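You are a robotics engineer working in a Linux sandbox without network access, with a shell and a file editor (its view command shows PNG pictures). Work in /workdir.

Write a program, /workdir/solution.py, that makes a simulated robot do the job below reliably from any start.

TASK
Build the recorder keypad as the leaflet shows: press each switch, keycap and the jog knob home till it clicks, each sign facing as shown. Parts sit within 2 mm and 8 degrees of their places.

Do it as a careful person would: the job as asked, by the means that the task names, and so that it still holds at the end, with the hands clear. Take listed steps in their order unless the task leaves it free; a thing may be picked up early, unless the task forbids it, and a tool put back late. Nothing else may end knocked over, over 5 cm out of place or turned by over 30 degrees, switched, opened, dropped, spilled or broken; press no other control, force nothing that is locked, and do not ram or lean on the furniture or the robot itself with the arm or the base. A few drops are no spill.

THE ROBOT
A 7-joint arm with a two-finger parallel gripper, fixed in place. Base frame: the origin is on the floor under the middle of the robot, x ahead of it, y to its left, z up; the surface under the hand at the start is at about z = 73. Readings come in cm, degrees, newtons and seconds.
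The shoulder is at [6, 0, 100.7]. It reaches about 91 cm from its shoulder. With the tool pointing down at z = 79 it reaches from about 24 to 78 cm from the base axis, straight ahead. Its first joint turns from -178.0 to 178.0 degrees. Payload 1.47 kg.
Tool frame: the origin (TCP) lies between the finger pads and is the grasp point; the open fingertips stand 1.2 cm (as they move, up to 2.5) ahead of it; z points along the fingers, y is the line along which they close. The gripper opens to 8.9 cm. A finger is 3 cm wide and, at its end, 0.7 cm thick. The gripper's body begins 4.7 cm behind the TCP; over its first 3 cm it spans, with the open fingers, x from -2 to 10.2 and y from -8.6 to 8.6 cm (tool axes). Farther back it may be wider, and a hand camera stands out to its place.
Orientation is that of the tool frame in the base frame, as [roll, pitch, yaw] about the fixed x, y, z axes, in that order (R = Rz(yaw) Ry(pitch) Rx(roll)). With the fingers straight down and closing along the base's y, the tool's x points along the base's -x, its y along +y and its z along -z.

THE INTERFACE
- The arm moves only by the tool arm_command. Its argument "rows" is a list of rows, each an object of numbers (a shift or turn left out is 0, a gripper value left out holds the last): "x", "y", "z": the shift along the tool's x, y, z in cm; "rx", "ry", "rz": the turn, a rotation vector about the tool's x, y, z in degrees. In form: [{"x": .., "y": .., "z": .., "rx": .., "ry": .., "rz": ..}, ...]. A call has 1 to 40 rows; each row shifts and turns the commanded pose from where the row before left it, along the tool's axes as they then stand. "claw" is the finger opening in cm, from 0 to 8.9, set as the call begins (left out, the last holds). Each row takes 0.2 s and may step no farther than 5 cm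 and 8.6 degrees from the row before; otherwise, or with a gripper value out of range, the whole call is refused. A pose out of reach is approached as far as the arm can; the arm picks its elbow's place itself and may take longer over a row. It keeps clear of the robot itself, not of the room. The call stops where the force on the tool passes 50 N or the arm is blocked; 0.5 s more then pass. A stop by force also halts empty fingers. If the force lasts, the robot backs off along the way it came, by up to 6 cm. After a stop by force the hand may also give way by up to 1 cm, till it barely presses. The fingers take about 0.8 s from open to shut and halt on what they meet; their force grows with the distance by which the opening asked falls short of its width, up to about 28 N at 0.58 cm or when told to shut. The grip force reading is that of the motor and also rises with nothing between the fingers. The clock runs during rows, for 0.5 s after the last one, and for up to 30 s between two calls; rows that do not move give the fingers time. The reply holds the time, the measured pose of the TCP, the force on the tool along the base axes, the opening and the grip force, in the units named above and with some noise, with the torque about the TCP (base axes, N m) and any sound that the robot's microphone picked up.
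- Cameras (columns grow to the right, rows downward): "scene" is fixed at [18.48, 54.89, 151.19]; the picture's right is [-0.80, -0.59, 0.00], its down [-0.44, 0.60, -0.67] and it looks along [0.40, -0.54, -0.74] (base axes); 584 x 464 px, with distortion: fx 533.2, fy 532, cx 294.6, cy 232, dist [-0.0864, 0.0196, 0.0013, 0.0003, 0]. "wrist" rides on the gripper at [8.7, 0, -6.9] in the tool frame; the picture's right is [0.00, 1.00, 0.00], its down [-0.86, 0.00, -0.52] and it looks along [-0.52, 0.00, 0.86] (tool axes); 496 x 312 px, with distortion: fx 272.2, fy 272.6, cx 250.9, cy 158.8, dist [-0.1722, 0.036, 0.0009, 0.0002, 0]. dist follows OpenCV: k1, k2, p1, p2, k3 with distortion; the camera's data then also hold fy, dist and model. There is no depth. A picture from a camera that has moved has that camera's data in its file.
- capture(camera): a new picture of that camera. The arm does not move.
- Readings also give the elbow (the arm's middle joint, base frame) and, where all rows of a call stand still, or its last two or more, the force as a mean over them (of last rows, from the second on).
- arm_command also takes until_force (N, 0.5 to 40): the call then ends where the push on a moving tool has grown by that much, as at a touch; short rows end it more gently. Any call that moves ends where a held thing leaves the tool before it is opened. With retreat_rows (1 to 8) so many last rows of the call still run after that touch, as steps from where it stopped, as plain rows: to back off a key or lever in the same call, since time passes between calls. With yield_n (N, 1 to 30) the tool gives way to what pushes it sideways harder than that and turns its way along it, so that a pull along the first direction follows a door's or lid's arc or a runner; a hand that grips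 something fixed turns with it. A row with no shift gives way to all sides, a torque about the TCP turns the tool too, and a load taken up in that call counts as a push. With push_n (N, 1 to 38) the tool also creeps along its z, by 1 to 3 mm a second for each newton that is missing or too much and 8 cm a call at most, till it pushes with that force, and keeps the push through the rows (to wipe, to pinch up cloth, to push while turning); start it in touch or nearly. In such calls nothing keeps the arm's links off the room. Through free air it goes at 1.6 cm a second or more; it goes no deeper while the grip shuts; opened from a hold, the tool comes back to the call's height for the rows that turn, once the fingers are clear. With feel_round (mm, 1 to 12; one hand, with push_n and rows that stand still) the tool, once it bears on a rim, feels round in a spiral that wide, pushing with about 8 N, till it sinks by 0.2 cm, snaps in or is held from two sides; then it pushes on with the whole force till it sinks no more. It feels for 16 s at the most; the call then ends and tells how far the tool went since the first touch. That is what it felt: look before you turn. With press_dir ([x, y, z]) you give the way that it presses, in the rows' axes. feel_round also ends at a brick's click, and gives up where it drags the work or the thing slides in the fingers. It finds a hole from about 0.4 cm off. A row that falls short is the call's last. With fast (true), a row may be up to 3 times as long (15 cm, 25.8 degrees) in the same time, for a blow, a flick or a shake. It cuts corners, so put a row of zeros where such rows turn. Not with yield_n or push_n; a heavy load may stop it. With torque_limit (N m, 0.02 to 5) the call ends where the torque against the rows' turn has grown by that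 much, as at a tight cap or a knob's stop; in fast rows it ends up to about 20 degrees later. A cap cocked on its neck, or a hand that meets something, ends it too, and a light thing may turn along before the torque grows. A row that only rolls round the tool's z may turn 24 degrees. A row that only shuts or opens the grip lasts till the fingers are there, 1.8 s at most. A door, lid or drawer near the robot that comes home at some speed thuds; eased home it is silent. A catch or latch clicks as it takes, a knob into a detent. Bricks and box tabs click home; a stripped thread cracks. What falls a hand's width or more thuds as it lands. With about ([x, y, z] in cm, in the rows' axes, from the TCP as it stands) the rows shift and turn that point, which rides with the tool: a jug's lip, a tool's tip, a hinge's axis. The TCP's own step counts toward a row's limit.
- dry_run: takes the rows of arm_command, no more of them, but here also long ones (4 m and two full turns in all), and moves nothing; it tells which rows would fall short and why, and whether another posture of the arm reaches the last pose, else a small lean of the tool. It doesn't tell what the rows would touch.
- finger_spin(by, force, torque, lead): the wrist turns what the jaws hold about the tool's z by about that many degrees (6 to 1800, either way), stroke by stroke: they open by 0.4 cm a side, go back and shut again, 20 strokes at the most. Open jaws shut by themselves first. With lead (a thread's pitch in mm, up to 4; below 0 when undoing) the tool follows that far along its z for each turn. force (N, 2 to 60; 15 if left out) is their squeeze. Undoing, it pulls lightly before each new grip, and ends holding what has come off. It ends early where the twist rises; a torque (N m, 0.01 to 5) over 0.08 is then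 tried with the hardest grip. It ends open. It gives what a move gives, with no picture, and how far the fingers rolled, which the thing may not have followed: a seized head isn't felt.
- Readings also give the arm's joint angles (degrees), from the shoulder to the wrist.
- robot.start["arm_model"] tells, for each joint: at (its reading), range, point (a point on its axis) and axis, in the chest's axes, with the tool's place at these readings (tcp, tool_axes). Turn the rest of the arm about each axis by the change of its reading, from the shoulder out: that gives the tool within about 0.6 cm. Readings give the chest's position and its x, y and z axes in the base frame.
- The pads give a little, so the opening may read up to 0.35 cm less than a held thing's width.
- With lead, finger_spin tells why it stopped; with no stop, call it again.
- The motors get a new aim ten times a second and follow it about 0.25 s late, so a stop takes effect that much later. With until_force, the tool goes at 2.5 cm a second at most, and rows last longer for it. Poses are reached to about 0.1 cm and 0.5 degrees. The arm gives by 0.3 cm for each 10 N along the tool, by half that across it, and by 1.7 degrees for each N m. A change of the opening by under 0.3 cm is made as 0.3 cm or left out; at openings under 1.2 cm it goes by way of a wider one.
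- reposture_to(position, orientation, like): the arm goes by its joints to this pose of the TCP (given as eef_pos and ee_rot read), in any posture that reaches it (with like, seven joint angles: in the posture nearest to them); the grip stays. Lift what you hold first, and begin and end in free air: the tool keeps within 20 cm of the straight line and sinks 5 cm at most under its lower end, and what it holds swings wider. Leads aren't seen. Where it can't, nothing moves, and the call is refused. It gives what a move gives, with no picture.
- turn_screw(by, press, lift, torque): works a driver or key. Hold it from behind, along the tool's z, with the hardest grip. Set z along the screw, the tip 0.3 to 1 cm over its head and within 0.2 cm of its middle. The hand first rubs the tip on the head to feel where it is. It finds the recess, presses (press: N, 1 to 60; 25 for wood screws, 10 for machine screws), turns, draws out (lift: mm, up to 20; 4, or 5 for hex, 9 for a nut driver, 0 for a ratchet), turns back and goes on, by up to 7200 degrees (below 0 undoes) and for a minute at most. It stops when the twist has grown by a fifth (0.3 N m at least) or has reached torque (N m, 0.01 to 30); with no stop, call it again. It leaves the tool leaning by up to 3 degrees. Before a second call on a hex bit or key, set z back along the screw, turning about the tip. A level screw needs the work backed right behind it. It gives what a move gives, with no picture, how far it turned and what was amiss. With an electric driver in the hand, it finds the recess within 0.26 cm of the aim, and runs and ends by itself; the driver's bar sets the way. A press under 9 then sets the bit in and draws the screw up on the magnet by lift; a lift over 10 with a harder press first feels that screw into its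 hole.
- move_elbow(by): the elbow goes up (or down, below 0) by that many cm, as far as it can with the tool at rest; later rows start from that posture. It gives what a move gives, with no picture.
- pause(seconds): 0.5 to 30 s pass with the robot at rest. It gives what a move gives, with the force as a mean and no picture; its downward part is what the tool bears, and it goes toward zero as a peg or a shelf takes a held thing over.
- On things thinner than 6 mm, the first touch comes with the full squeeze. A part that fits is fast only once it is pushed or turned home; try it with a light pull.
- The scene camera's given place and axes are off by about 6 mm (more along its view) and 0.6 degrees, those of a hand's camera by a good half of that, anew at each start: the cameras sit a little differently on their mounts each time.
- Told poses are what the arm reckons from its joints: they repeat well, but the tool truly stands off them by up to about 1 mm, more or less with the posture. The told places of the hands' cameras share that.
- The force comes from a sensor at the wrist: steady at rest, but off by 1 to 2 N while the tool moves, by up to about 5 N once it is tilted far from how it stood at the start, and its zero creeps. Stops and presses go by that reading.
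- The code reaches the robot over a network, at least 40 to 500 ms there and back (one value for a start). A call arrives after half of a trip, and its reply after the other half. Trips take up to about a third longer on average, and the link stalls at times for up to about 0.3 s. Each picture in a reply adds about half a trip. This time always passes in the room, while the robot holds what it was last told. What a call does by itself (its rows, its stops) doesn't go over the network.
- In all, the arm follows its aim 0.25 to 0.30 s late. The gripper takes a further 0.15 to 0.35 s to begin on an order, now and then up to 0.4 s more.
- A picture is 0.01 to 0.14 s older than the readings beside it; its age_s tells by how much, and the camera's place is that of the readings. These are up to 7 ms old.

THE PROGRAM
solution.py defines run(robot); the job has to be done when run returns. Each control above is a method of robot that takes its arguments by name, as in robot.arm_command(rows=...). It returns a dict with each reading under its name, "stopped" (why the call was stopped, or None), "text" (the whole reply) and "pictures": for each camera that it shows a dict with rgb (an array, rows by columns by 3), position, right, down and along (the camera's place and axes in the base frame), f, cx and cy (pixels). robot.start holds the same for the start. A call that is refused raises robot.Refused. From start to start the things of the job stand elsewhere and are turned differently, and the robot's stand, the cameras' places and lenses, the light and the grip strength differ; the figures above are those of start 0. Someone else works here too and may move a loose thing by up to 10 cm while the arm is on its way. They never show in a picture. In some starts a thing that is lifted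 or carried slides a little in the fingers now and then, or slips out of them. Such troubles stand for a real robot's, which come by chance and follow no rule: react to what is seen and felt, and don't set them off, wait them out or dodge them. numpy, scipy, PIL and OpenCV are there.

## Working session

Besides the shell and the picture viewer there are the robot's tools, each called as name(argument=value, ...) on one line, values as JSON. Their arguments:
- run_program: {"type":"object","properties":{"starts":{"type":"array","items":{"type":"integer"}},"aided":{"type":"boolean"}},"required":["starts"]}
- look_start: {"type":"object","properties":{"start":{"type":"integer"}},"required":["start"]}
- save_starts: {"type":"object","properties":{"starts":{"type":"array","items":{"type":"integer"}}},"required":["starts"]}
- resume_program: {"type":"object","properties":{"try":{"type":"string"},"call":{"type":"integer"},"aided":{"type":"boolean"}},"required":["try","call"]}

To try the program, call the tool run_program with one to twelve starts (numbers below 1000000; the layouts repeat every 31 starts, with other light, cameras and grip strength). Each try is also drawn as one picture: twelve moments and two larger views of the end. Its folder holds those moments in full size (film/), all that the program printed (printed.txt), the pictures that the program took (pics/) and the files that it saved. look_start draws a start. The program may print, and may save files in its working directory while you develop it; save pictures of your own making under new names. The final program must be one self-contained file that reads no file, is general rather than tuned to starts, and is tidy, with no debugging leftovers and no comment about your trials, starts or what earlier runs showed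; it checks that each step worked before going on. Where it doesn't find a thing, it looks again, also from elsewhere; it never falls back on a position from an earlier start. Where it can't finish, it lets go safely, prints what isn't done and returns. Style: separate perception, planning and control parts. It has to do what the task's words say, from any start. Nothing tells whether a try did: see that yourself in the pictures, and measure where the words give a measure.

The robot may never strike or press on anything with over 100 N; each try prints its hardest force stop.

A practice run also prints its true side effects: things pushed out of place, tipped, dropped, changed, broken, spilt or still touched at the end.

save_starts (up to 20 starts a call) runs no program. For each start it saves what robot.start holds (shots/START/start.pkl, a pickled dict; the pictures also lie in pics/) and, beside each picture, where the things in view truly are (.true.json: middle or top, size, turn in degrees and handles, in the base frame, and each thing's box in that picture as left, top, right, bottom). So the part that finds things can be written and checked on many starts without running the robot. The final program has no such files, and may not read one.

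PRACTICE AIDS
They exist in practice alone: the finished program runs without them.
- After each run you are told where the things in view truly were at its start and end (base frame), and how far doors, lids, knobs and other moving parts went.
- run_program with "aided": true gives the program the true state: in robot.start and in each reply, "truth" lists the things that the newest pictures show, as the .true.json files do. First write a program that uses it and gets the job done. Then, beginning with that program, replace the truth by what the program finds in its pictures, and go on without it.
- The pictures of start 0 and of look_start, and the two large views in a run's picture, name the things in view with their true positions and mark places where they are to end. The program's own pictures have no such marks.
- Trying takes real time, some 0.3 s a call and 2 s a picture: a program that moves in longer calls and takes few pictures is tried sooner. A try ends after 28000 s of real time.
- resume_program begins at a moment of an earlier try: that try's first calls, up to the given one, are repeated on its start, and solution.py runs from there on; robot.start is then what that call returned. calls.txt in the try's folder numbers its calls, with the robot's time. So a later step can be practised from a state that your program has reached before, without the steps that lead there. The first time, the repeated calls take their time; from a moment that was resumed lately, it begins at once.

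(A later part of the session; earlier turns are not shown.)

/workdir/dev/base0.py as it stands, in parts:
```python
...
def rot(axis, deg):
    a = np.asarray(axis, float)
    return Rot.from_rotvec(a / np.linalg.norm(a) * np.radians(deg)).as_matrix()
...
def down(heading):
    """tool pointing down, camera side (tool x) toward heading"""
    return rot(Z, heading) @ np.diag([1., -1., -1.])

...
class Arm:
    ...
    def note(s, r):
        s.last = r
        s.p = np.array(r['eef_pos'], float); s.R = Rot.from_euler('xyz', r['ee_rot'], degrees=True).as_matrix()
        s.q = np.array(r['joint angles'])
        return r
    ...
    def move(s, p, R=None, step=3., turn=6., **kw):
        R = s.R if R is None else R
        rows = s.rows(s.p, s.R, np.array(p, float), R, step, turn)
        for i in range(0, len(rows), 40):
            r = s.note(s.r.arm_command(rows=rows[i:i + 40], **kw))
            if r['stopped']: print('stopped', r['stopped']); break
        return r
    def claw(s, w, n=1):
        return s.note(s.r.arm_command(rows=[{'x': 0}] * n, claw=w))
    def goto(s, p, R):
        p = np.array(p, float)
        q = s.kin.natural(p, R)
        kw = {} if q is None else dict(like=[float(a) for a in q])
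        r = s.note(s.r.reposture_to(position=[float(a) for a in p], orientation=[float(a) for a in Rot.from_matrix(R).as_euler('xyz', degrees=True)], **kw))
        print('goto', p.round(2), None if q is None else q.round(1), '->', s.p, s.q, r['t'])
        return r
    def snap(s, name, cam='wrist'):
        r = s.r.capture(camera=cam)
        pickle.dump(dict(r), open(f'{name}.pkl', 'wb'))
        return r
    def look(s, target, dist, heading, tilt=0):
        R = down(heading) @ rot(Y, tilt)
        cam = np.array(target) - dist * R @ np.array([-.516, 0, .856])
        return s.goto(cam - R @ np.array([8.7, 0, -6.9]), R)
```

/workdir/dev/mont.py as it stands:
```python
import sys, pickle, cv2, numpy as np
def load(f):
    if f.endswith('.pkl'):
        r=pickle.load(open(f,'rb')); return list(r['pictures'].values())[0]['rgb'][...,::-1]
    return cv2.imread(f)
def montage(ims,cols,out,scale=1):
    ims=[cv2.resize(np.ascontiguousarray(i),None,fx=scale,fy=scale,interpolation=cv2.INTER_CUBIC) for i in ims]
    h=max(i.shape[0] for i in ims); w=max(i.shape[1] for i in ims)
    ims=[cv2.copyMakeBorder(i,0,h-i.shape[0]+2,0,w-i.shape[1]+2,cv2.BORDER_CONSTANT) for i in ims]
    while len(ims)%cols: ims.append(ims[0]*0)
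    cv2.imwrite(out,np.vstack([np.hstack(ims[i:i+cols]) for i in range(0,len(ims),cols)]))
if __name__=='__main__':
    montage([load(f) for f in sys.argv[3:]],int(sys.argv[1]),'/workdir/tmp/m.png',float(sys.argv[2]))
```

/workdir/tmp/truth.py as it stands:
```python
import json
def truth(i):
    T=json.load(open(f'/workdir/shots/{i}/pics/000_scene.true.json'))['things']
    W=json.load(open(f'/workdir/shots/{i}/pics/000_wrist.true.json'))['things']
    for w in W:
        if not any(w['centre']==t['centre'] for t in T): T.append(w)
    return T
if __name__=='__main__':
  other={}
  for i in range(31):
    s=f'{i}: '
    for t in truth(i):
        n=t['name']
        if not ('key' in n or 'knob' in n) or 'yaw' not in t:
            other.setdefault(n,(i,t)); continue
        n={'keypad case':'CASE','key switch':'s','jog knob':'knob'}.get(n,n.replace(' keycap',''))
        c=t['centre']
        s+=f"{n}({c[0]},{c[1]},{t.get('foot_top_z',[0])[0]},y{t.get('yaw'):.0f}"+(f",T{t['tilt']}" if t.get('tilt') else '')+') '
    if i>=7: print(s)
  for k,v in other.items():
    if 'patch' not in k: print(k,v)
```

View /workdir/tmp/m.png

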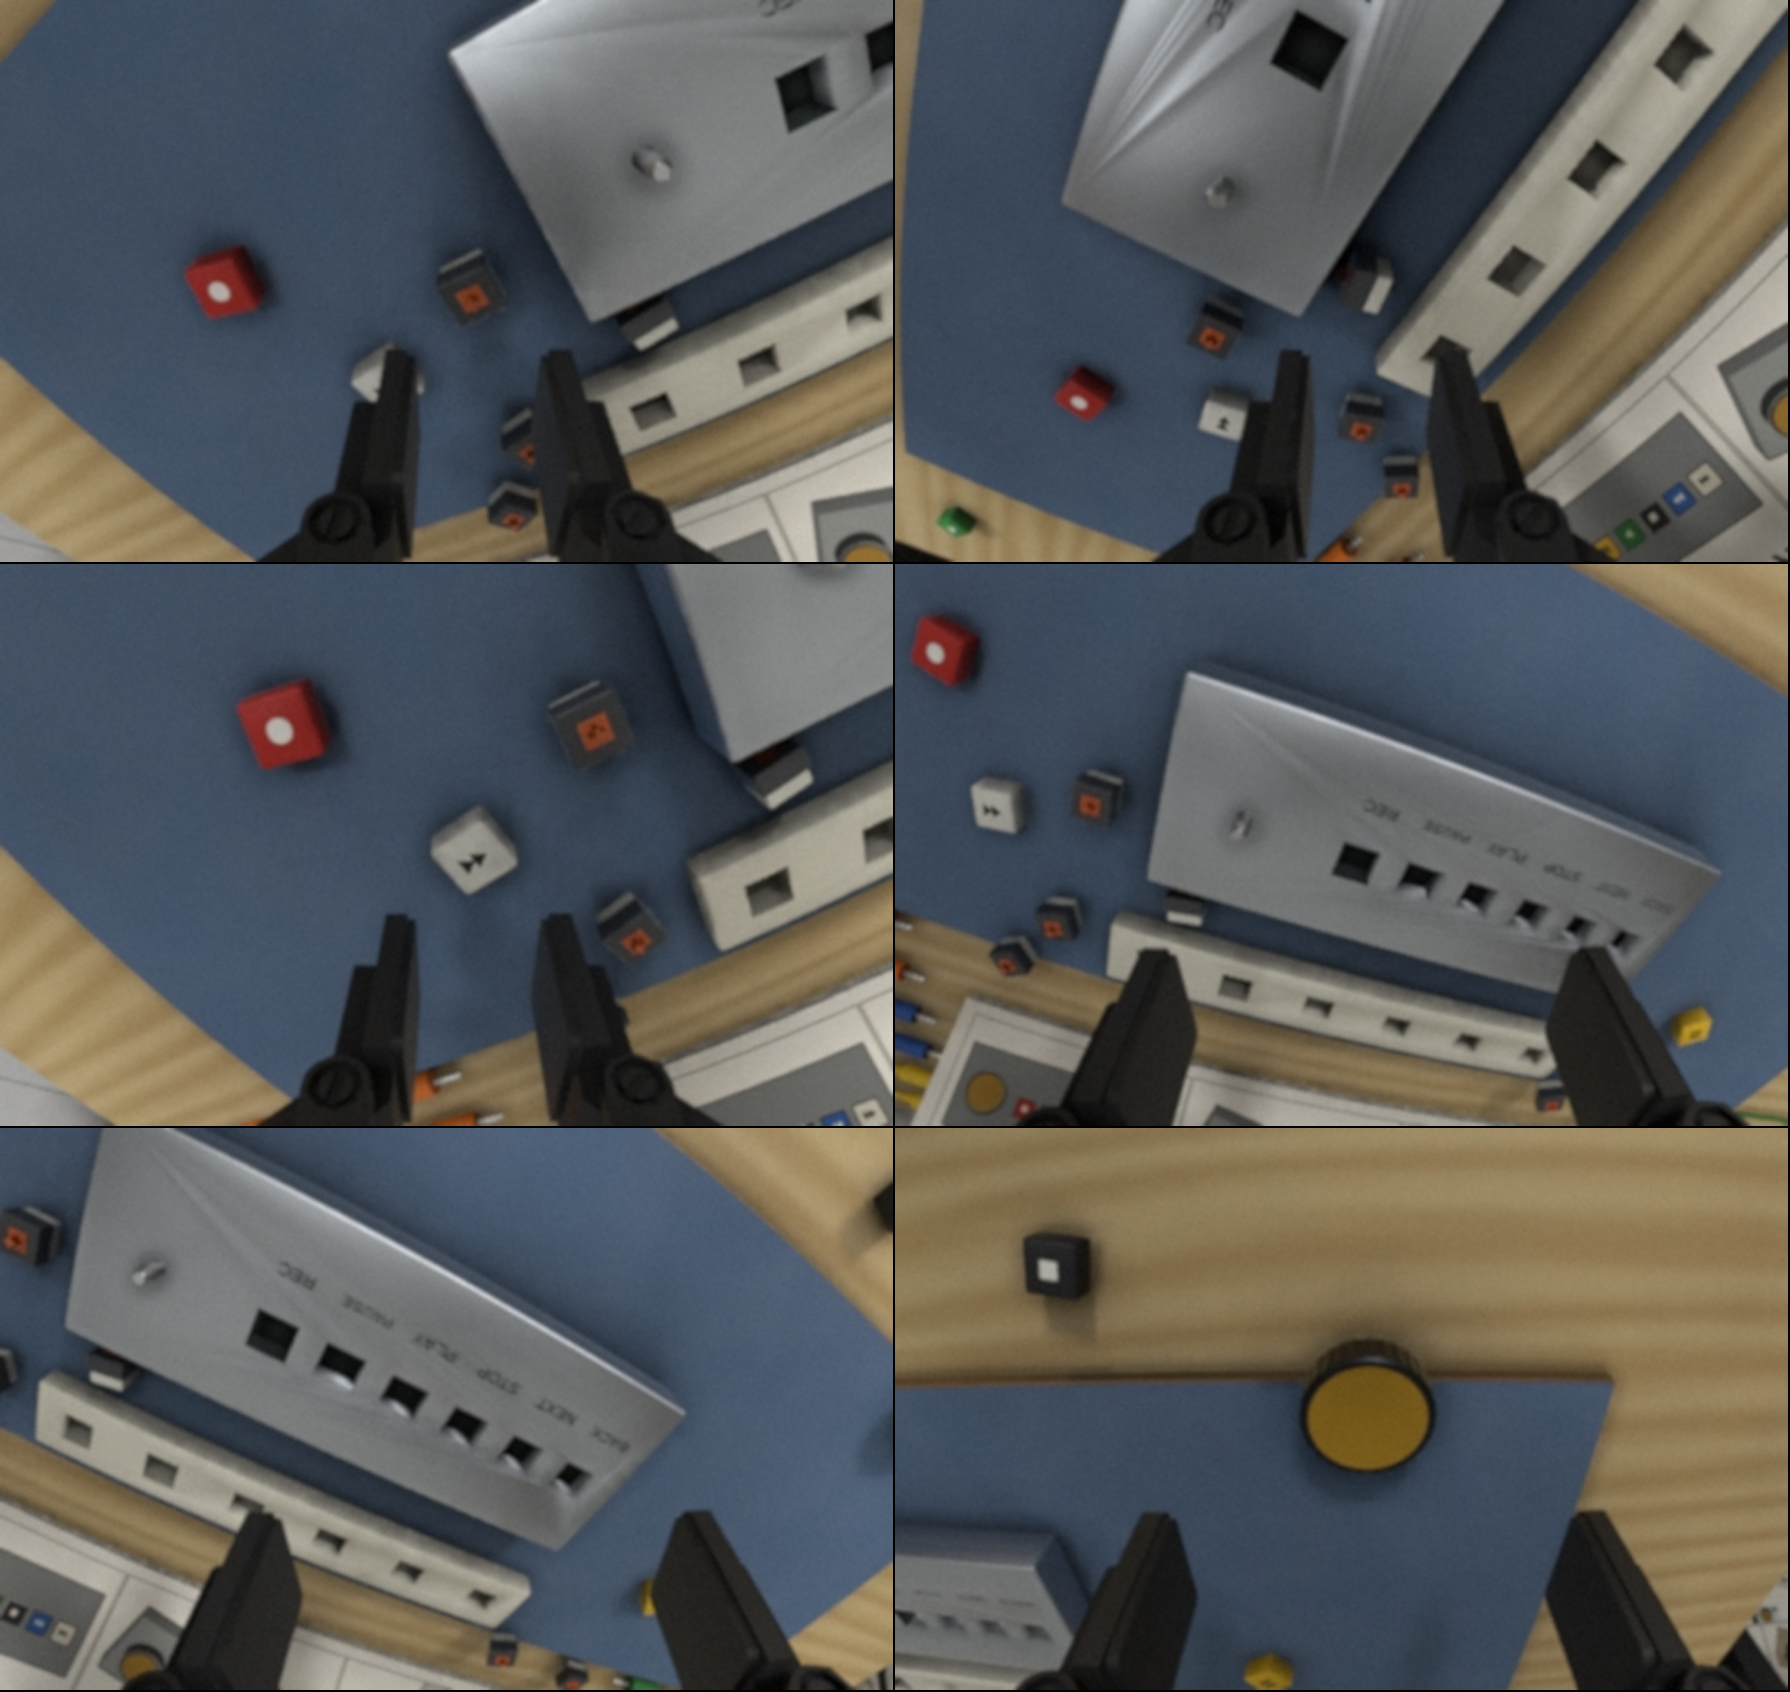

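```bash
cd /workdir; cat > tmp/leaf.py <<'E'
import pickle, cv2, numpy as np
def proj(p,P):
    d=P-p['position']; c=np.stack([d@p['right'],d@p['down'],d@p['along']],-1)
    x=c[...,0]/c[...,2]; y=c[...,1]/c[...,2]; k1,k2,p1,p2,k3=p['dist']; r2=x*x+y*y; k=1+k1*r2+k2*r2*r2
    return np.stack([p['f']*(x*k+2*p1*x*y+p2*(r2+2*x*x))+p['cx'],p['fy']*(y*k+p1*(r2+2*y*y)+2*p2*x*y)+p['cy']],-1),c[...,2]
if __name__=='__main__':
  r=pickle.load(open('runs/004_start0/v12.pkl','rb')); print(r['truth'])
  L=[t for t in (r['truth']['things'] if isinstance(r['truth'],dict) else r['truth']) if 'leaf' in t['name']][0]
  a=np.radians(55)
  u,v=np.meshgrid(np.arange(-23,23,.027),np.arange(17,-17,-.027))
  P=np.array(L['centre'])+u[...,None]*[0,-1,0]+v[...,None]*[np.cos(a),0,np.sin(a)]+.15*np.array([-np.sin(a),0,np.cos(a)])
  out=np.zeros(u.shape+(3,),np.uint8); best=np.full(u.shape,1e9)
  for i in range(8,16):
    p=pickle.load(open(f'runs/004_start0/v{i}.pkl','rb'))['pictures']['wrist']
    uv,z=proj(p,P); im=cv2.remap(p['rgb'],uv.astype(np.float32),None,cv2.INTER_CUBIC)
    z=np.linalg.norm(P-p['position'],axis=-1)
    ok=(uv[...,0]>0)&(uv[...,0]<495)&(uv[...,1]>0)&((uv[...,1]<210)|((uv[...,1]<311)&(abs(uv[...,0]-265)<90)))&(z<best)
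    out[ok]=im[ok]; best[ok]=z[ok]
  cv2.imwrite('tmp/m.png',out[...,::-1])
E
python3 tmp/leaf.py
```

```text
[{'name': 'keypad case', 'centre': [59.0, 7.3, 75.4], 'size': [21.0, 8.0, 3.3], 'yaw': -90.0, 'tilt': 0, 'foot_top_z': [73.8, 77.1]}, {'name': 'key switch', 'centre': [73.4, 27.3, 74.0], 'size': [1.6, 1.6, 2.0], 'yaw': -91.0, 'tilt': 0, 'foot_top_z': [73.0, 75.0]}, {'name': 'key switch', 'centre': [64.6, -1.7, 74.6], 'size': [1.6, 1.6, 2.0], 'yaw': -170.0, 'tilt': 90, 'foot_top_z': [73.8, 75.4]}, {'name': 'key switch', 'centre': [67.6, -7.1, 74.8], 'size': [1.6, 1.6, 2.0], 'yaw': -164.0, 'tilt': 0, 'foot_top_z': [73.8, 75.8]}, {'name': 'key switch', 'centre': [71.9, 20.9, 74.8], 'size': [1.6, 1.6, 2.0], 'yaw': 24.0, 'tilt': 0, 'foot_top_z': [73.8, 75.8]}, {'name': 'key switch', 'centre': [71.1, -9.5, 74.8], 'size': [1.6, 1.6, 2.0], 'yaw': 121.0, 'tilt': 0, 'foot_top_z': [73.8, 75.8]}, {'name': 'key switch', 'centre': [60.9, -5.8, 74.8], 'size': [1.6, 1.6, 2.0], 'yaw': -1.0, 'tilt': 0, 'foot_top_z': [73.8, 75.8]}, {'name': 'white keycap', 'centre': [62.9, -10.1, 74.3], 'size': [1.8, 1.8, 1.1], 'yaw': -83.0, 'tilt': 0, 'foot_top_z': [73.8, 74.9]}, {'name': 'blue keycap', 'centre': [45.1, 2.6, 73.5], 'size': [1.8, 1.8, 1.1], 'yaw': 137.0, 'tilt': 0, 'foot_top_z': [73.0, 74.1]}, {'name': 'black keycap', 'centre': [44.0, 21.2, 73.5], 'size': [1.8, 1.8, 1.1], 'yaw': 167.0, 'tilt': 0, 'foot_top_z': [73.0, 74.1]}, {'name': 'green keycap', 'centre': [51.2, -31.0, 73.5], 'size': [1.8, 1.8, 1.1], 'yaw': 56.0, 'tilt': 0, 'foot_top_z': [73.0, 74.1]}, {'name': 'yellow keycap', 'centre': [64.4, 26.1, 74.3], 'size': [1.8, 1.8, 1.1], 'yaw': -145.0, 'tilt': 0, 'foot_top_z': [73.8, 74.9]}, {'name': 'red keycap', 'centre': [57.2, -12.4, 74.3], 'size': [1.8, 1.8, 1.1], 'yaw': -17.0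, 'tilt': 0, 'foot_top_z': [73.8, 74.9]}, {'name': 'jog knob', 'centre': [48.6, 30.8, 74.5], 'size': [4.2, 4.2, 1.5], 'yaw': -19.0, 'tilt': 0, 'foot_top_z': [73.8, 75.3]}, {'name': 'keypad leaflet', 'centre': [87.5, 7.3, 86.3], 'size': [42.0, 19.3, 26.5], 'yaw': -90.0, 'tilt': 0, 'foot_top_z': [73.0, 99.5]}, {'name': 'switch holder', 'centre': [68.5, 7.3, 74.4], 'size': [24.0, 3.4, 1.2], 'yaw': -90.0, 'tilt': 0, 'foot_top_z': [73.8, 75.0]}]
```

View /workdir/tmp/m.png

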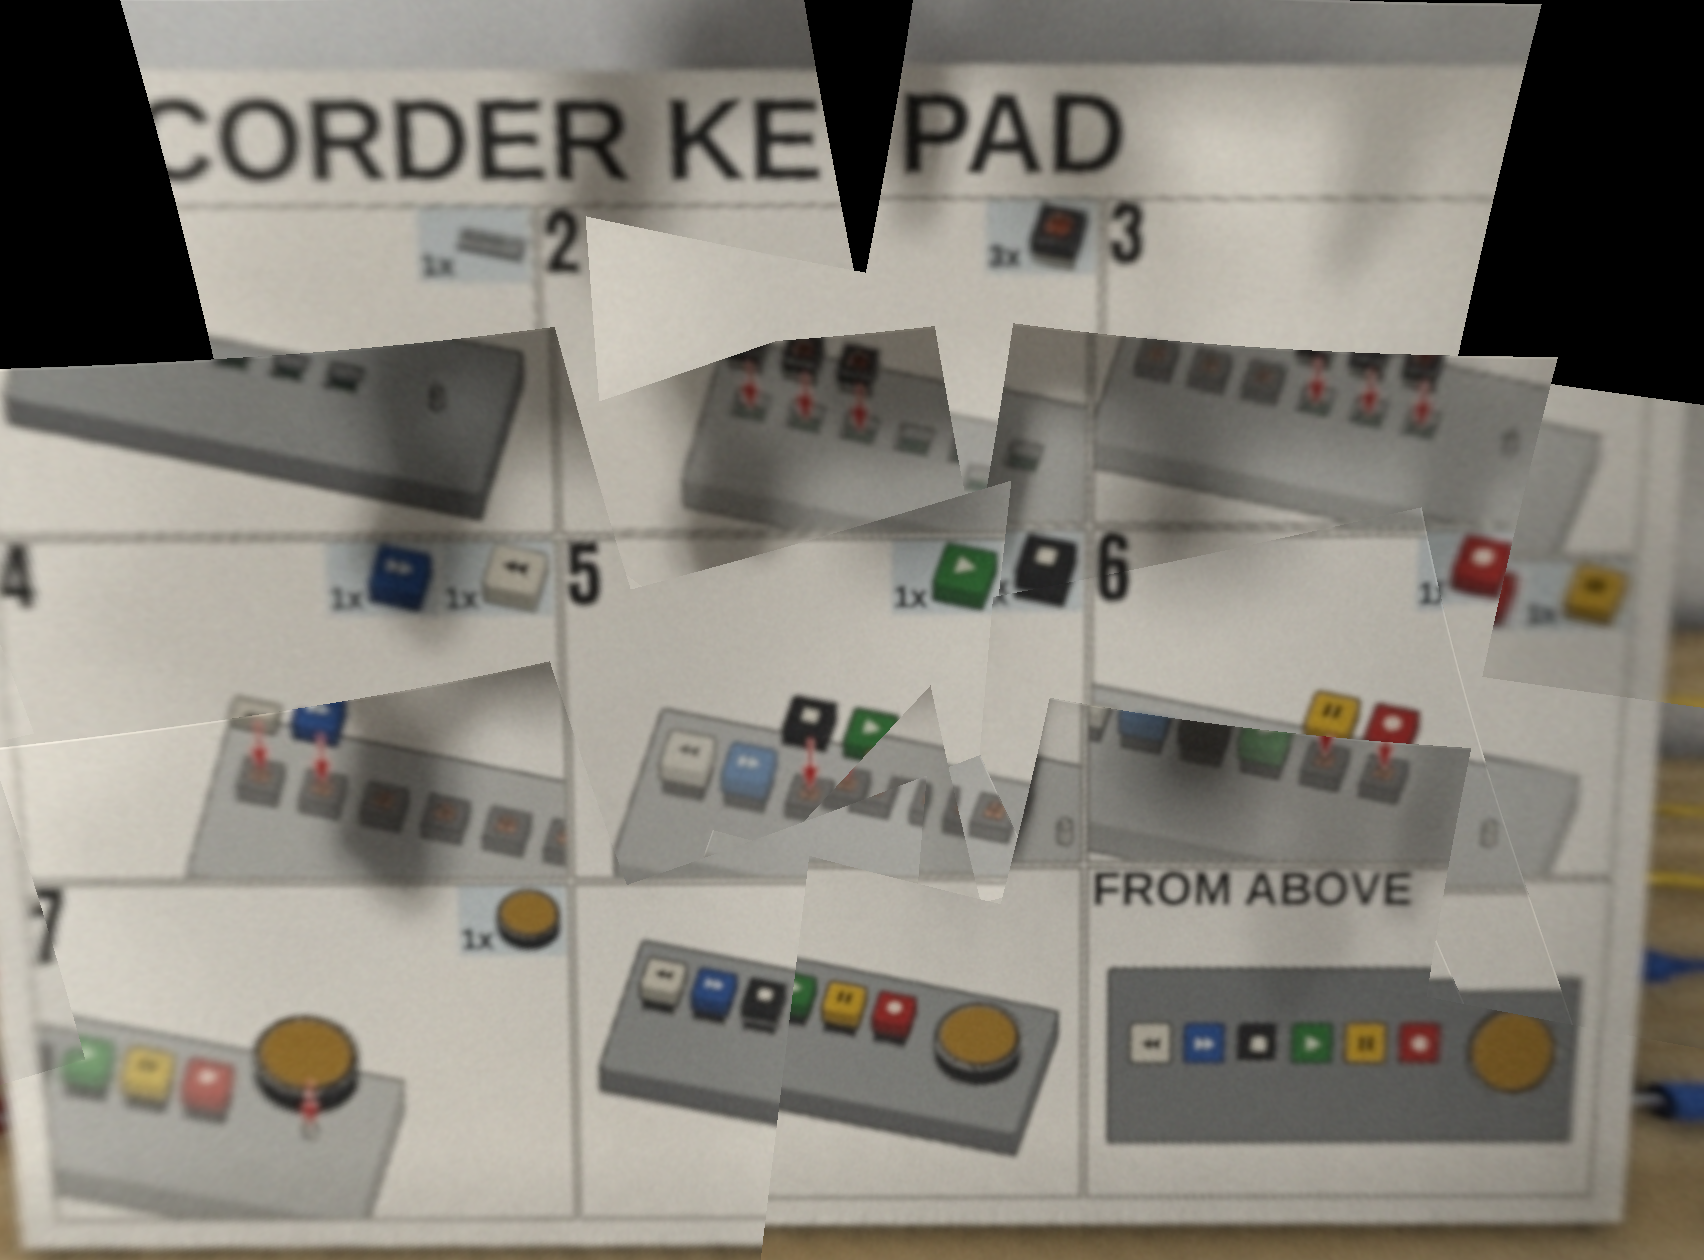

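```bash
cd /workdir
cat dev/base0.py > solution.py; cat >> solution.py <<'E'
def brief(tag, r):
    extra=[l for l in r['text'].split('\n') if l.split(':')[0] not in ('t','eef_pos','ee_rot','ft_force','torque','gripper_width','finger_force','joint angles','elbow','chest position','chest axes',"joints allow a turn about the tool's z of")]
    print(tag, r['t'], r['eef_pos'], r['ee_rot'], 'F', r['ft_force'], 'w', r['gripper_width'], r['finger_force'], extra)
def run(robot):
    a = Arm(robot)
    views = [(90,0,20),(135,-15,20),(45,10,20),(0,0,20),(-45,-20,20),(-90,0,20),(-135,15,20),(-160,30,17),(-90,30,15)]
    for i,(h,t,d) in enumerate(views):
        a.look([59.5,8,76],d,h,t); robot.pause(seconds=0.5); a.snap(f'c{i}')
    a.claw(1.8)
    for ax,ang in [(Y,0),(Y,15),(Y,30),(Y,45),(Y,-20),(X,20),(X,35)]:
        R = down(-90) @ rot(ax, ang)
        tip = np.array([52,20,73.8])
        a.goto(tip+[0,0,9]-2.5*R[:,2], R)
        a.move(tip+[0,0,1.6]-2.5*R[:,2], R)
        r=a.move(tip+[0,0,-.4]-2.5*R[:,2], R, step=0.06, until_force=3)
        r=a.note(robot.pause(seconds=0.5))
        brief(f'touch {ax} {ang} tipmid z {(a.p+2.5*a.R[:,2])[2]-73.8:.3f}', r)
        a.move(a.p+[0,0,9])
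    R = down(-91)
    a.claw(3.0)
    a.goto([60.9,-5.8,86],R)
    a.move([60.9,-5.8,80],R); a.snap('g0')
    a.move([60.9,-5.8,73.8+.8+2.5],R); a.snap('g1')
    brief('close',a.claw(0)); a.snap('g2')
    a.move(a.p+[0,0,5]); r=a.snap('g3'); print([t for t in r['truth'] if t['centre'][2]>77 and 'key ' in t['name']])
    R=down(-90)
    a.move([59.55,15.9,a.p[2]],R)
    a.move([59.55,15.9,80.3],R); r=a.snap('g4'); print([t for t in r['truth'] if t['centre'][2]>76 and 'key ' in t['name']])
    r=a.move([59.55,15.9,77.8],R,step=0.08,until_force=5); brief('down',r);  r=a.snap('g5'); print([t for t in r['truth'] if t['centre'][2]>75.2 and 'key ' in t['name']])
    r=a.note(robot.arm_command(rows=[{'x':0}]*10,push_n=25,feel_round=3)); brief('push',r); r=a.snap('g6'); print([t for t in r['truth'] if t['centre'][2]>75.2 and 'key ' in t['name']])
    brief('open',a.claw(3))
    brief('up',a.move(a.p+[0,0,3])); r=a.snap('g7'); print([t for t in r['truth'] if t['centre'][2]>75.2 and 'key' in t['name']])
E
```

```text
(no output)
```

run_program(starts=[0], aided=true)

```text
start 0: the program ran to its end; ended at 139 s after 83 calls; force stops 0; side effects: none; picture: runs/005_start0/film.png
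truly, at the start (base frame, cm): keypad case middle [59.0, 7.3, 75.4], turned -90.0 degrees; key switch middle [73.4, 27.3, 74.0], turned -91.0 degrees; key switch middle [64.6, -1.7, 74.6], turned -170.0 degrees; key switch middle [67.6, -7.1, 74.8], turned -164.0 degrees; key switch middle [71.9, 20.9, 74.8], turned 24.0 degrees; key switch middle [71.1, -9.5, 74.8], turned 121.0 degrees; key switch middle [60.9, -5.8, 74.8], turned -1.0 degrees; white keycap middle [62.9, -10.1, 74.3], turned -83.0 degrees; blue keycap middle [45.1, 2.6, 73.5], turned 137.0 degrees; black keycap middle [44.0, 21.2, 73.5], turned 167.0 degrees; green keycap middle [51.2, -31.0, 73.5], turned 56.0 degrees; yellow keycap middle [64.4, 26.1, 74.3], turned -145.0 degrees; red keycap middle [57.2, -12.4, 74.3], turned -17.0 degrees; jog knob middle [48.6, 30.8, 74.5], turned -19.0 degrees; orange patch plug middle [73.2, -18.9, 73.6], turned 180.0 degrees; orange patch lead middle [75.3, -28.9, 73.3]
truly, at the end (base frame, cm): keypad case middle [58.9, 7.2, 75.4], turned -90.0 degrees; key switch middle [73.4, 27.3, 74.0], turned -91.0 degrees; key switch middle [64.6, -1.7, 74.6], turned -170.0 degrees; key switch middle [71.9, 20.9, 74.8], turned 24.0 degrees; key switch middle [59.5, 15.8, 76.3], turned 0.0 degrees; white keycap middle [62.9, -10.1, 74.3], turned -83.0 degrees; blue keycap middle [45.1, 2.6, 73.5], turned 137.0 degrees; black keycap middle [44.0, 21.2, 73.5], turned 167.0 degrees; green keycap middle [51.2, -31.0, 73.5], turned 56.0 degrees; yellow keycap middle [64.4, 26.1, 74.3], turned -145.0 degrees; red keycap middle [57.2, -12.4, 74.3], turned -17.0 degrees; jog knob middle [48.6, 30.8, 74.5], turned -19.0 degrees; blue work board middle [60.0, 7.3, 73.4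], turned -90.0 degrees; switch holder middle [68.5, 7.3, 74.4], turned -90.0 degrees; green patch plug middle [73.2, 33.3, 73.6], turned 180.0 degrees; green patch plug middle [77.4, 33.3, 73.6], turned 180.0 degrees
8, -0.2, 0.1] w 1.76 0.2 ['mean force: [0.77, -0.25, 0.24]']
goto [50.57 20.   84.85] [ 9.360e+01  1.450e+01 -7.320e+01  1.432e+02 -6.010e+01  1.000e-01
  1.750e+02] -> [50.58 19.94 84.83] [ 95.1  15.4 -74.7 143.8 -57.1  -0.7 172.5] 99.5
stopped stopped in row 16: the force on the tool changed by as much as was asked; the commanded pose now lies on the row's line, as far along as the tool got
touch [1. 0. 0.] 35 tipmid z 0.812 106.0 [50.6, 20.06, 76.66] [-145.0, 0.0, -90.0] F [1.4, -0.3, -0.6] w 1.76 0.1 ['mean force: [1.7, -0.34, -0.66]']
goto [60.9 -5.8 86. ] [ -6.   22.2   0.  106.1  -0.   51.7  85. ] -> [60.87 -5.83 85.97] [ -4.8  22.1  -1.4 106.5   0.6  51.3  84.6] 111.7
close 116.0 [60.86, -5.83, 77.09] [-179.9, 0.0, -90.6] F [0.4, -0.1, -0.2] w 1.57 27.9 ['mean force: [0.24, -0.2, -0.12]']
[{'name': 'key switch', 'centre': [61.0, -5.8, 79.8], 'size': [1.6, 1.6, 2.0], 'yaw': -1.0, 'tilt': 1, 'foot_top_z': [78.8, 80.9]}]
[{'name': 'key switch', 'centre': [59.5, 15.9, 78.1], 'size': [1.6, 1.6, 2.0], 'yaw': -1.0, 'tilt': 1, 'foot_top_z': [77.0, 79.1]}]
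stopped stopped in row 27: the force on the tool changed by as much as was asked; the commanded pose now lies on the row's line, as far along as the tool got
down 127.5 [59.59, 15.91, 78.57] [179.9, 0.1, -90.0] F [-0.3, -0.1, 0.6] w 1.57 28.0 ["stopped in row 27: the force on the tool changed by as much as was asked; the commanded pose now lies on the row's line, as far along as the tool got"]
[{'name': 'key switch', 'centre': [59.6, 15.9, 76.3], 'size': [1.6, 1.6, 2.0], 'yaw': 0.0, 'tilt': 1, 'foot_top_z': [75.3, 77.3]}]
push 135.6 [59.43, 15.74, 78.55] [-179.2, 1.1, -89.7] F [-0.1, -0.3, 0.2] w 1.57 28.0 ['mean force: [-1.0, -0.93, 8.07]', 'the tool went since the first touch: [-0.19, -0.16, 0.03]', 'stopped in row 10: it sank and bears again, or is held from two sides; the commanded pose is now the measured one']
[{'name': 'key switch', 'centre': [59.5, 15.8, 76.3], 'size': [1.6, 1.6, 2.0], 'yaw': 0.0, 'tilt': 2, 'foot_top_z': [75.3, 77.3]}]
open 137.2 [59.48, 15.78, 78.53] [-179.3, 1.0, -89.7] F [0.5, -0.5, 1.3] w 2.96 0.1 ['mean force: [0.3, -0.43, 1.71]']
up 138.3 [59.41, 15.71, 81.44] [-179.3, 1.0, -89.7] F [0.1, -0.6, -0.5] w 2.96 0.1 []
[{'name': 'keypad case', 'centre': [58.9, 7.2, 75.4], 'size': [21.0, 8.0, 3.3], 'yaw': -90.0, 'tilt': 0, 'foot_top_z': [73.8, 77.1]}, {'name': 'key switch', 'centre': [59.5, 15.8, 76.3], 'size': [1.6, 1.6, 2.0], 'yaw': 0.0, 'tilt': 0, 'foot_top_z': [75.3, 77.3]}]
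```

```bash
cd /workdir/runs/005_start0; grep '^touch' printed.txt | cut -c1-150; python3 ../../dev/mont.py 3 1.2 g{0,1,2,4,5,7}.pkl c{1,7,8}.pkl
```

```text
touch [0. 1. 0.] 0 tipmid z -0.010 45.5 [52.05, 20.0, 76.29] [180.0, 0.0, -90.2] F [0.6, -0.8, 0.1] w 1.76 0.1 ['mean force: [0.51, -0.74, 0.09]']
touch [0. 1. 0.] 15 tipmid z 0.386 56.0 [51.98, 20.75, 76.6] [-179.9, -15.1, -90.0] F [0.8, -1.3, -0.3] w 1.76 0.1 ['mean force: [0.87, -1.35, -0.04]'
touch [0. 1. 0.] 30 tipmid z 0.742 65.4 [52.0, 21.32, 76.7] [-179.9, -30.3, -89.8] F [1.6, -2.9, -0.7] w 1.76 0.3 ['mean force: [1.63, -2.49, -0.53]']
touch [0. 1. 0.] 45 tipmid z 1.052 73.8 [51.95, 21.78, 76.62] [-179.9, -45.0, -90.1] F [2.2, -3.3, -1.0] w 1.76 0.2 ['mean force: [2.34, -3.33, -0.8]'
touch [0. 1. 0.] -20 tipmid z 0.499 84.5 [52.01, 19.17, 76.65] [180.0, 19.9, -90.3] F [-0.8, 0.8, -0.1] w 1.76 0.2 ['mean force: [-0.85, 0.84, 0.08]']
touch [1. 0. 0.] 20 tipmid z 0.469 95.9 [51.15, 19.95, 76.62] [-160.1, 0.0, -89.9] F [0.8, -0.2, 0.1] w 1.76 0.2 ['mean force: [0.77, -0.25, 0.24]']
touch [1. 0. 0.] 35 tipmid z 0.812 106.0 [50.6, 20.06, 76.66] [-145.0, 0.0, -90.0] F [1.4, -0.3, -0.6] w 1.76 0.1 ['mean force: [1.7, -0.34, -0.66]']
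```

View /workdir/tmp/m.png

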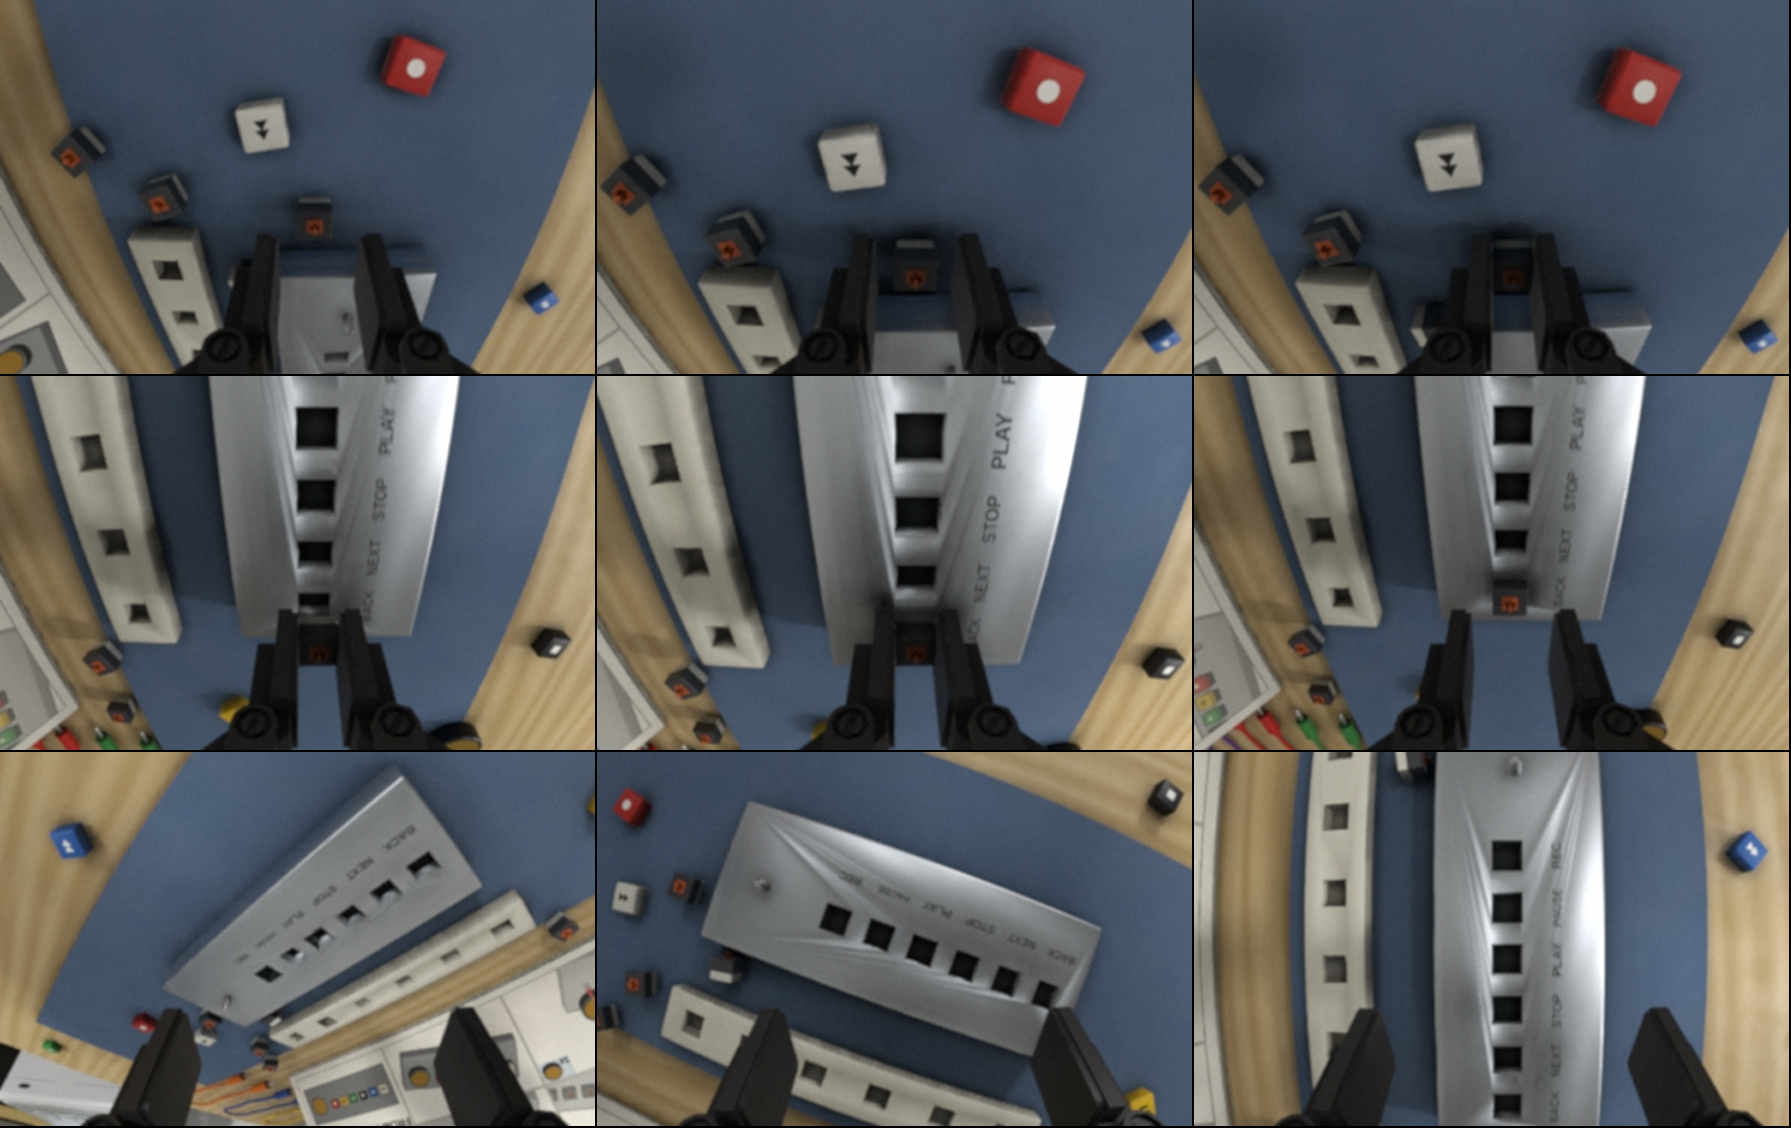

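```bash
cd /workdir; cat >> dev/base0.py <<'E'
def brief(tag, r):
    extra=[l[:90] for l in r['text'].split('\n') if l.split(':')[0] not in ('t','eef_pos','ee_rot','ft_force','torque','gripper_width','finger_force','joint angles','elbow','chest position','chest axes',"joints allow a turn about the tool's z of")]
    print(tag, r['t'], r['eef_pos'], r['ee_rot'], 'F', r['ft_force'], 'w', r['gripper_width'], r['finger_force'], extra)
def near(r, p, d=2):
    print('   ',[(t['name'],t['centre'],t['yaw'],t['tilt'],t['foot_top_z']) for t in r['truth'] if 'yaw' in t and (np.linalg.norm(np.array(t['centre'][:2])-p[:2])<d or 'case' in t['name'])])
E
sed -i "s/print('stopped', r\['stopped'\]); break/break/; s/^        print('goto'.*$//" dev/base0.py
cat dev/base0.py > solution.py; cat >> solution.py <<'E'
def run(robot):
    a = Arm(robot)
    a.claw(3.0)
    R=down(-90)
    a.goto([57.2,12,86],R)
    a.move([57.2,12,79.5],R); brief('case top', a.move([57.2,12,77.8],R,step=.05,until_force=3)); a.move(a.p+[0,0,4])
    def put(n,p,yaw,grip,dest,zh,w=3.0):
        R=down(yaw)
        a.move([p[0],p[1],83],R,claw=w)
        a.move([p[0],p[1],p[2]+grip+2.5],R)
        brief('close',a.claw(0)); a.snap(n+'0')
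        a.move([p[0],p[1],83],R)
        R=down(-90)
        a.move([dest[0],dest[1],83],R)
        a.move([dest[0],dest[1],zh+grip+2.5+1.3],R); near(a.snap(n+'1'),a.p)
        brief('down',a.move([dest[0],dest[1],zh+grip+2.5-.5],R,step=0.05,until_force=3)); near(a.snap(n+'2'),a.p)
        for f in (6,10,15,20,26,32):
            r=a.note(robot.arm_command(rows=[{'x':0}]*8,push_n=f)); brief(f'push {f}',r)
            if 'click' in r['text']: print({k:v for k,v in r.items() if 'click' in str(v) and k!='text'}); break
        near(a.snap(n+'3'),a.p)
        brief('open',a.claw(w))
        a.move([dest[0],dest[1],83],R); near(a.snap(n+'4'),a.p)
    put('s',[60.9,-5.8,73.8],-91,1.1,[59.55,15.9],75.2)
    put('t',[67.6,-7.1,73.8],-74,1.1,[59.55,13.5],75.2)
    put('w',[62.9,-10.1,73.8],-83,.3,[59.55,15.9],76.8)
    put('k',[48.6,30.8,73.8],-90,.4,[59.45,-0.35],76.2,6)
    for i,(tg,d,h,t) in enumerate([([59.5,14.5,77],10,-160,-25),([59.5,14.5,77],10,90,-25),([59.5,-.3,77],11,150,-25),([64.6,-1.7,74.6],12,-90,-10),([64.6,-1.7,74.6],16,-90,30),([71.1,-9.5,74.8],10,-140,-25),([71.1,-9.5,74.8],10,120,-25),([57.2,-12.4,74.3],10.5,-107,-25)]):
        a.move([a.p[0],a.p[1],88],claw=8.9)
        a.look(tg,d+12,h,t)
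        a.move(a.p+12*a.R@np.array([-.516, 0, .856])+[0,0,1.5],until_force=4)
        a.snap(f'v{i}')
E
```

```text
(no output)
```

run_program(starts=[0], aided=true)

```text
start 0: the program ran to its end; ended at 231 s after 117 calls; force stops 1, the hardest at 50 N; side effects: none; picture: runs/006_start0/film.png
truly, at the start (base frame, cm): keypad case middle [59.0, 7.3, 75.4], turned -90.0 degrees; key switch middle [73.4, 27.3, 74.0], turned -91.0 degrees; key switch middle [64.6, -1.7, 74.6], turned -170.0 degrees; key switch middle [67.6, -7.1, 74.8], turned -164.0 degrees; key switch middle [71.9, 20.9, 74.8], turned 24.0 degrees; key switch middle [71.1, -9.5, 74.8], turned 121.0 degrees; key switch middle [60.9, -5.8, 74.8], turned -1.0 degrees; white keycap middle [62.9, -10.1, 74.3], turned -83.0 degrees; blue keycap middle [45.1, 2.6, 73.5], turned 137.0 degrees; black keycap middle [44.0, 21.2, 73.5], turned 167.0 degrees; green keycap middle [51.2, -31.0, 73.5], turned 56.0 degrees; yellow keycap middle [64.4, 26.1, 74.3], turned -145.0 degrees; red keycap middle [57.2, -12.4, 74.3], turned -17.0 degrees; jog knob middle [48.6, 30.8, 74.5], turned -19.0 degrees; orange patch plug middle [73.2, -18.9, 73.6], turned 180.0 degrees; orange patch lead middle [75.3, -28.9, 73.3]
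truly, at the end (base frame, cm): keypad case middle [59.2, 7.4, 75.4], turned -90.0 degrees; key switch middle [73.4, 27.3, 74.0], turned -91.0 degrees; key switch middle [64.7, -1.7, 74.6], turned -170.0 degrees; key switch middle [67.8, -7.2, 74.8], turned -164.0 degrees; key switch middle [72.0, 20.9, 74.8], turned 24.0 degrees; key switch middle [71.2, -9.5, 74.8], turned 121.0 degrees; key switch middle [59.9, 16.0, 76.2], turned 0.0 degrees; white keycap middle [59.9, 16.0, 77.4], turned -90.0 degrees; blue keycap middle [45.1, 2.6, 73.5], turned 137.0 degrees; black keycap middle [44.0, 21.2, 73.5], turned 167.0 degrees; green keycap middle [51.2, -31.0, 73.5], turned 56.0 degrees; yellow keycap middle [64.5, 26.1, 74.3], turned -145.0 degrees; red keycap middle [57.3, -12.4, 74.3], turned -17.0 degrees; jog knob middle [60.0, -0.3, 77.6], turned -31.0 degrees; orange patch plug middle [73.2, -18.9, 73.6], turned 180.0 degrees; blue work board middle [60.1, 7.3, 73.4], turned -90.0 degrees
8, 77.1]), ('key switch', [59.8, 16.0, 76.2], 0.0, 1, [75.2, 77.2]), ('white keycap', [59.8, 16.0, 77.4], -90.0, 1, [76.8, 77.9])]
open 114.3 [59.79, 15.88, 79.33] [-179.6, 0.4, -90.2] F [0.2, -0.2, -0.5] w 2.96 0.0 ['mean force: [0.24, -0.17, -0.07]', 'stops so far: 1, the hardest at 50 N']
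    [('keypad case', [59.2, 7.4, 75.4], -90.0, 0, [73.8, 77.1]), ('key switch', [59.8, 16.0, 76.2], 0.0, 0, [75.2, 77.2]), ('white keycap', [59.8, 16.0, 77.4], -90.0, 0, [76.8, 77.9])]
close 121.2 [48.61, 30.8, 76.66] [180.0, 0.1, -90.4] F [0.3, -0.4, 0.0] w 4.16 28.0 ['mean force: [0.46, -0.14, -0.01]', 'stops so far: 1, the hardest at 50 N']
    [('keypad case', [59.2, 7.4, 75.4], -90.0, 0, [73.8, 77.1]), ('jog knob', [59.5, -0.3, 78.3], -19.0, 0, [77.5, 79.0])]
down 130.8 [59.49, -0.33, 79.95] [179.8, 0.1, -90.3] F [0.3, -0.3, 0.5] w 4.16 28.0 ['stops so far: 1, the hardest at 50 N', 'stopped in row 14: the force on the tool changed by as much as was asked; the commanded po']
    [('keypad case', [59.2, 7.4, 75.4], -90.0, 0, [73.8, 77.1]), ('jog knob', [59.5, -0.3, 77.8], -19.0, 0, [77.1, 78.6])]
push 6 133.3 [59.52, -0.34, 79.94] [179.9, 0.2, -90.3] F [-0.6, 0.9, 5.0] w 4.16 27.7 ['mean force: [-1.13, 0.33, 5.16]', 'stops so far: 1, the hardest at 50 N']
push 10 135.7 [59.52, -0.34, 79.93] [180.0, 0.1, -90.3] F [-2.0, -0.3, 9.6] w 4.16 27.7 ['mean force: [-2.07, 0.18, 8.97]', 'stops so far: 1, the hardest at 50 N']
push 15 138.0 [59.54, -0.34, 79.93] [180.0, 0.2, -90.3] F [-5.0, -0.1, 15.4] w 4.16 28.1 ['mean force: [-4.44, -0.17, 14.24]', 'stops so far: 1, the hardest at 50 N']
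push 20 140.3 [59.77, -0.32, 79.78] [-179.8, 0.2, -90.3] F [-5.1, -0.5, 18.7] w 4.19 27.9 ['mean force: [-5.59, -0.34, 17.94]', 'stops so far: 1, the hardest at 50 N']
push 26 142.6 [59.85, -0.2, 78.97] [-179.5, 0.3, -90.2] F [-4.5, 1.1, 21.7] w 4.16 27.6 ['mean force: [-5.31, 1.3, 21.3]', 'stops so far: 1, the hardest at 50 N']
push 32 144.9 [59.91, -0.25, 78.34] [-179.9, 0.1, -90.3] F [-8.9, 1.2, 31.3] w 4.16 28.3 ['mean force: [-7.39, 1.01, 28.18]', 'stops so far: 1, the hardest at 50 N']
    [('keypad case', [59.2, 7.4, 75.4], -90.0, 0, [73.8, 77.1]), ('jog knob', [59.9, -0.1, 77.8], -24.0, 13, [76.6, 79.0])]
open 147.7 [59.96, -0.26, 78.37] [179.9, 0.1, -90.3] F [0.3, -0.1, 0.2] w 6.0 0.0 ['mean force: [0.16, -0.07, 0.15]', 'stops so far: 1, the hardest at 50 N']
    [('keypad case', [59.2, 7.4, 75.4], -90.0, 0, [73.8, 77.1]), ('jog knob', [60.0, -0.3, 77.6], -30.0, 29, [75.6, 79.6])]
```

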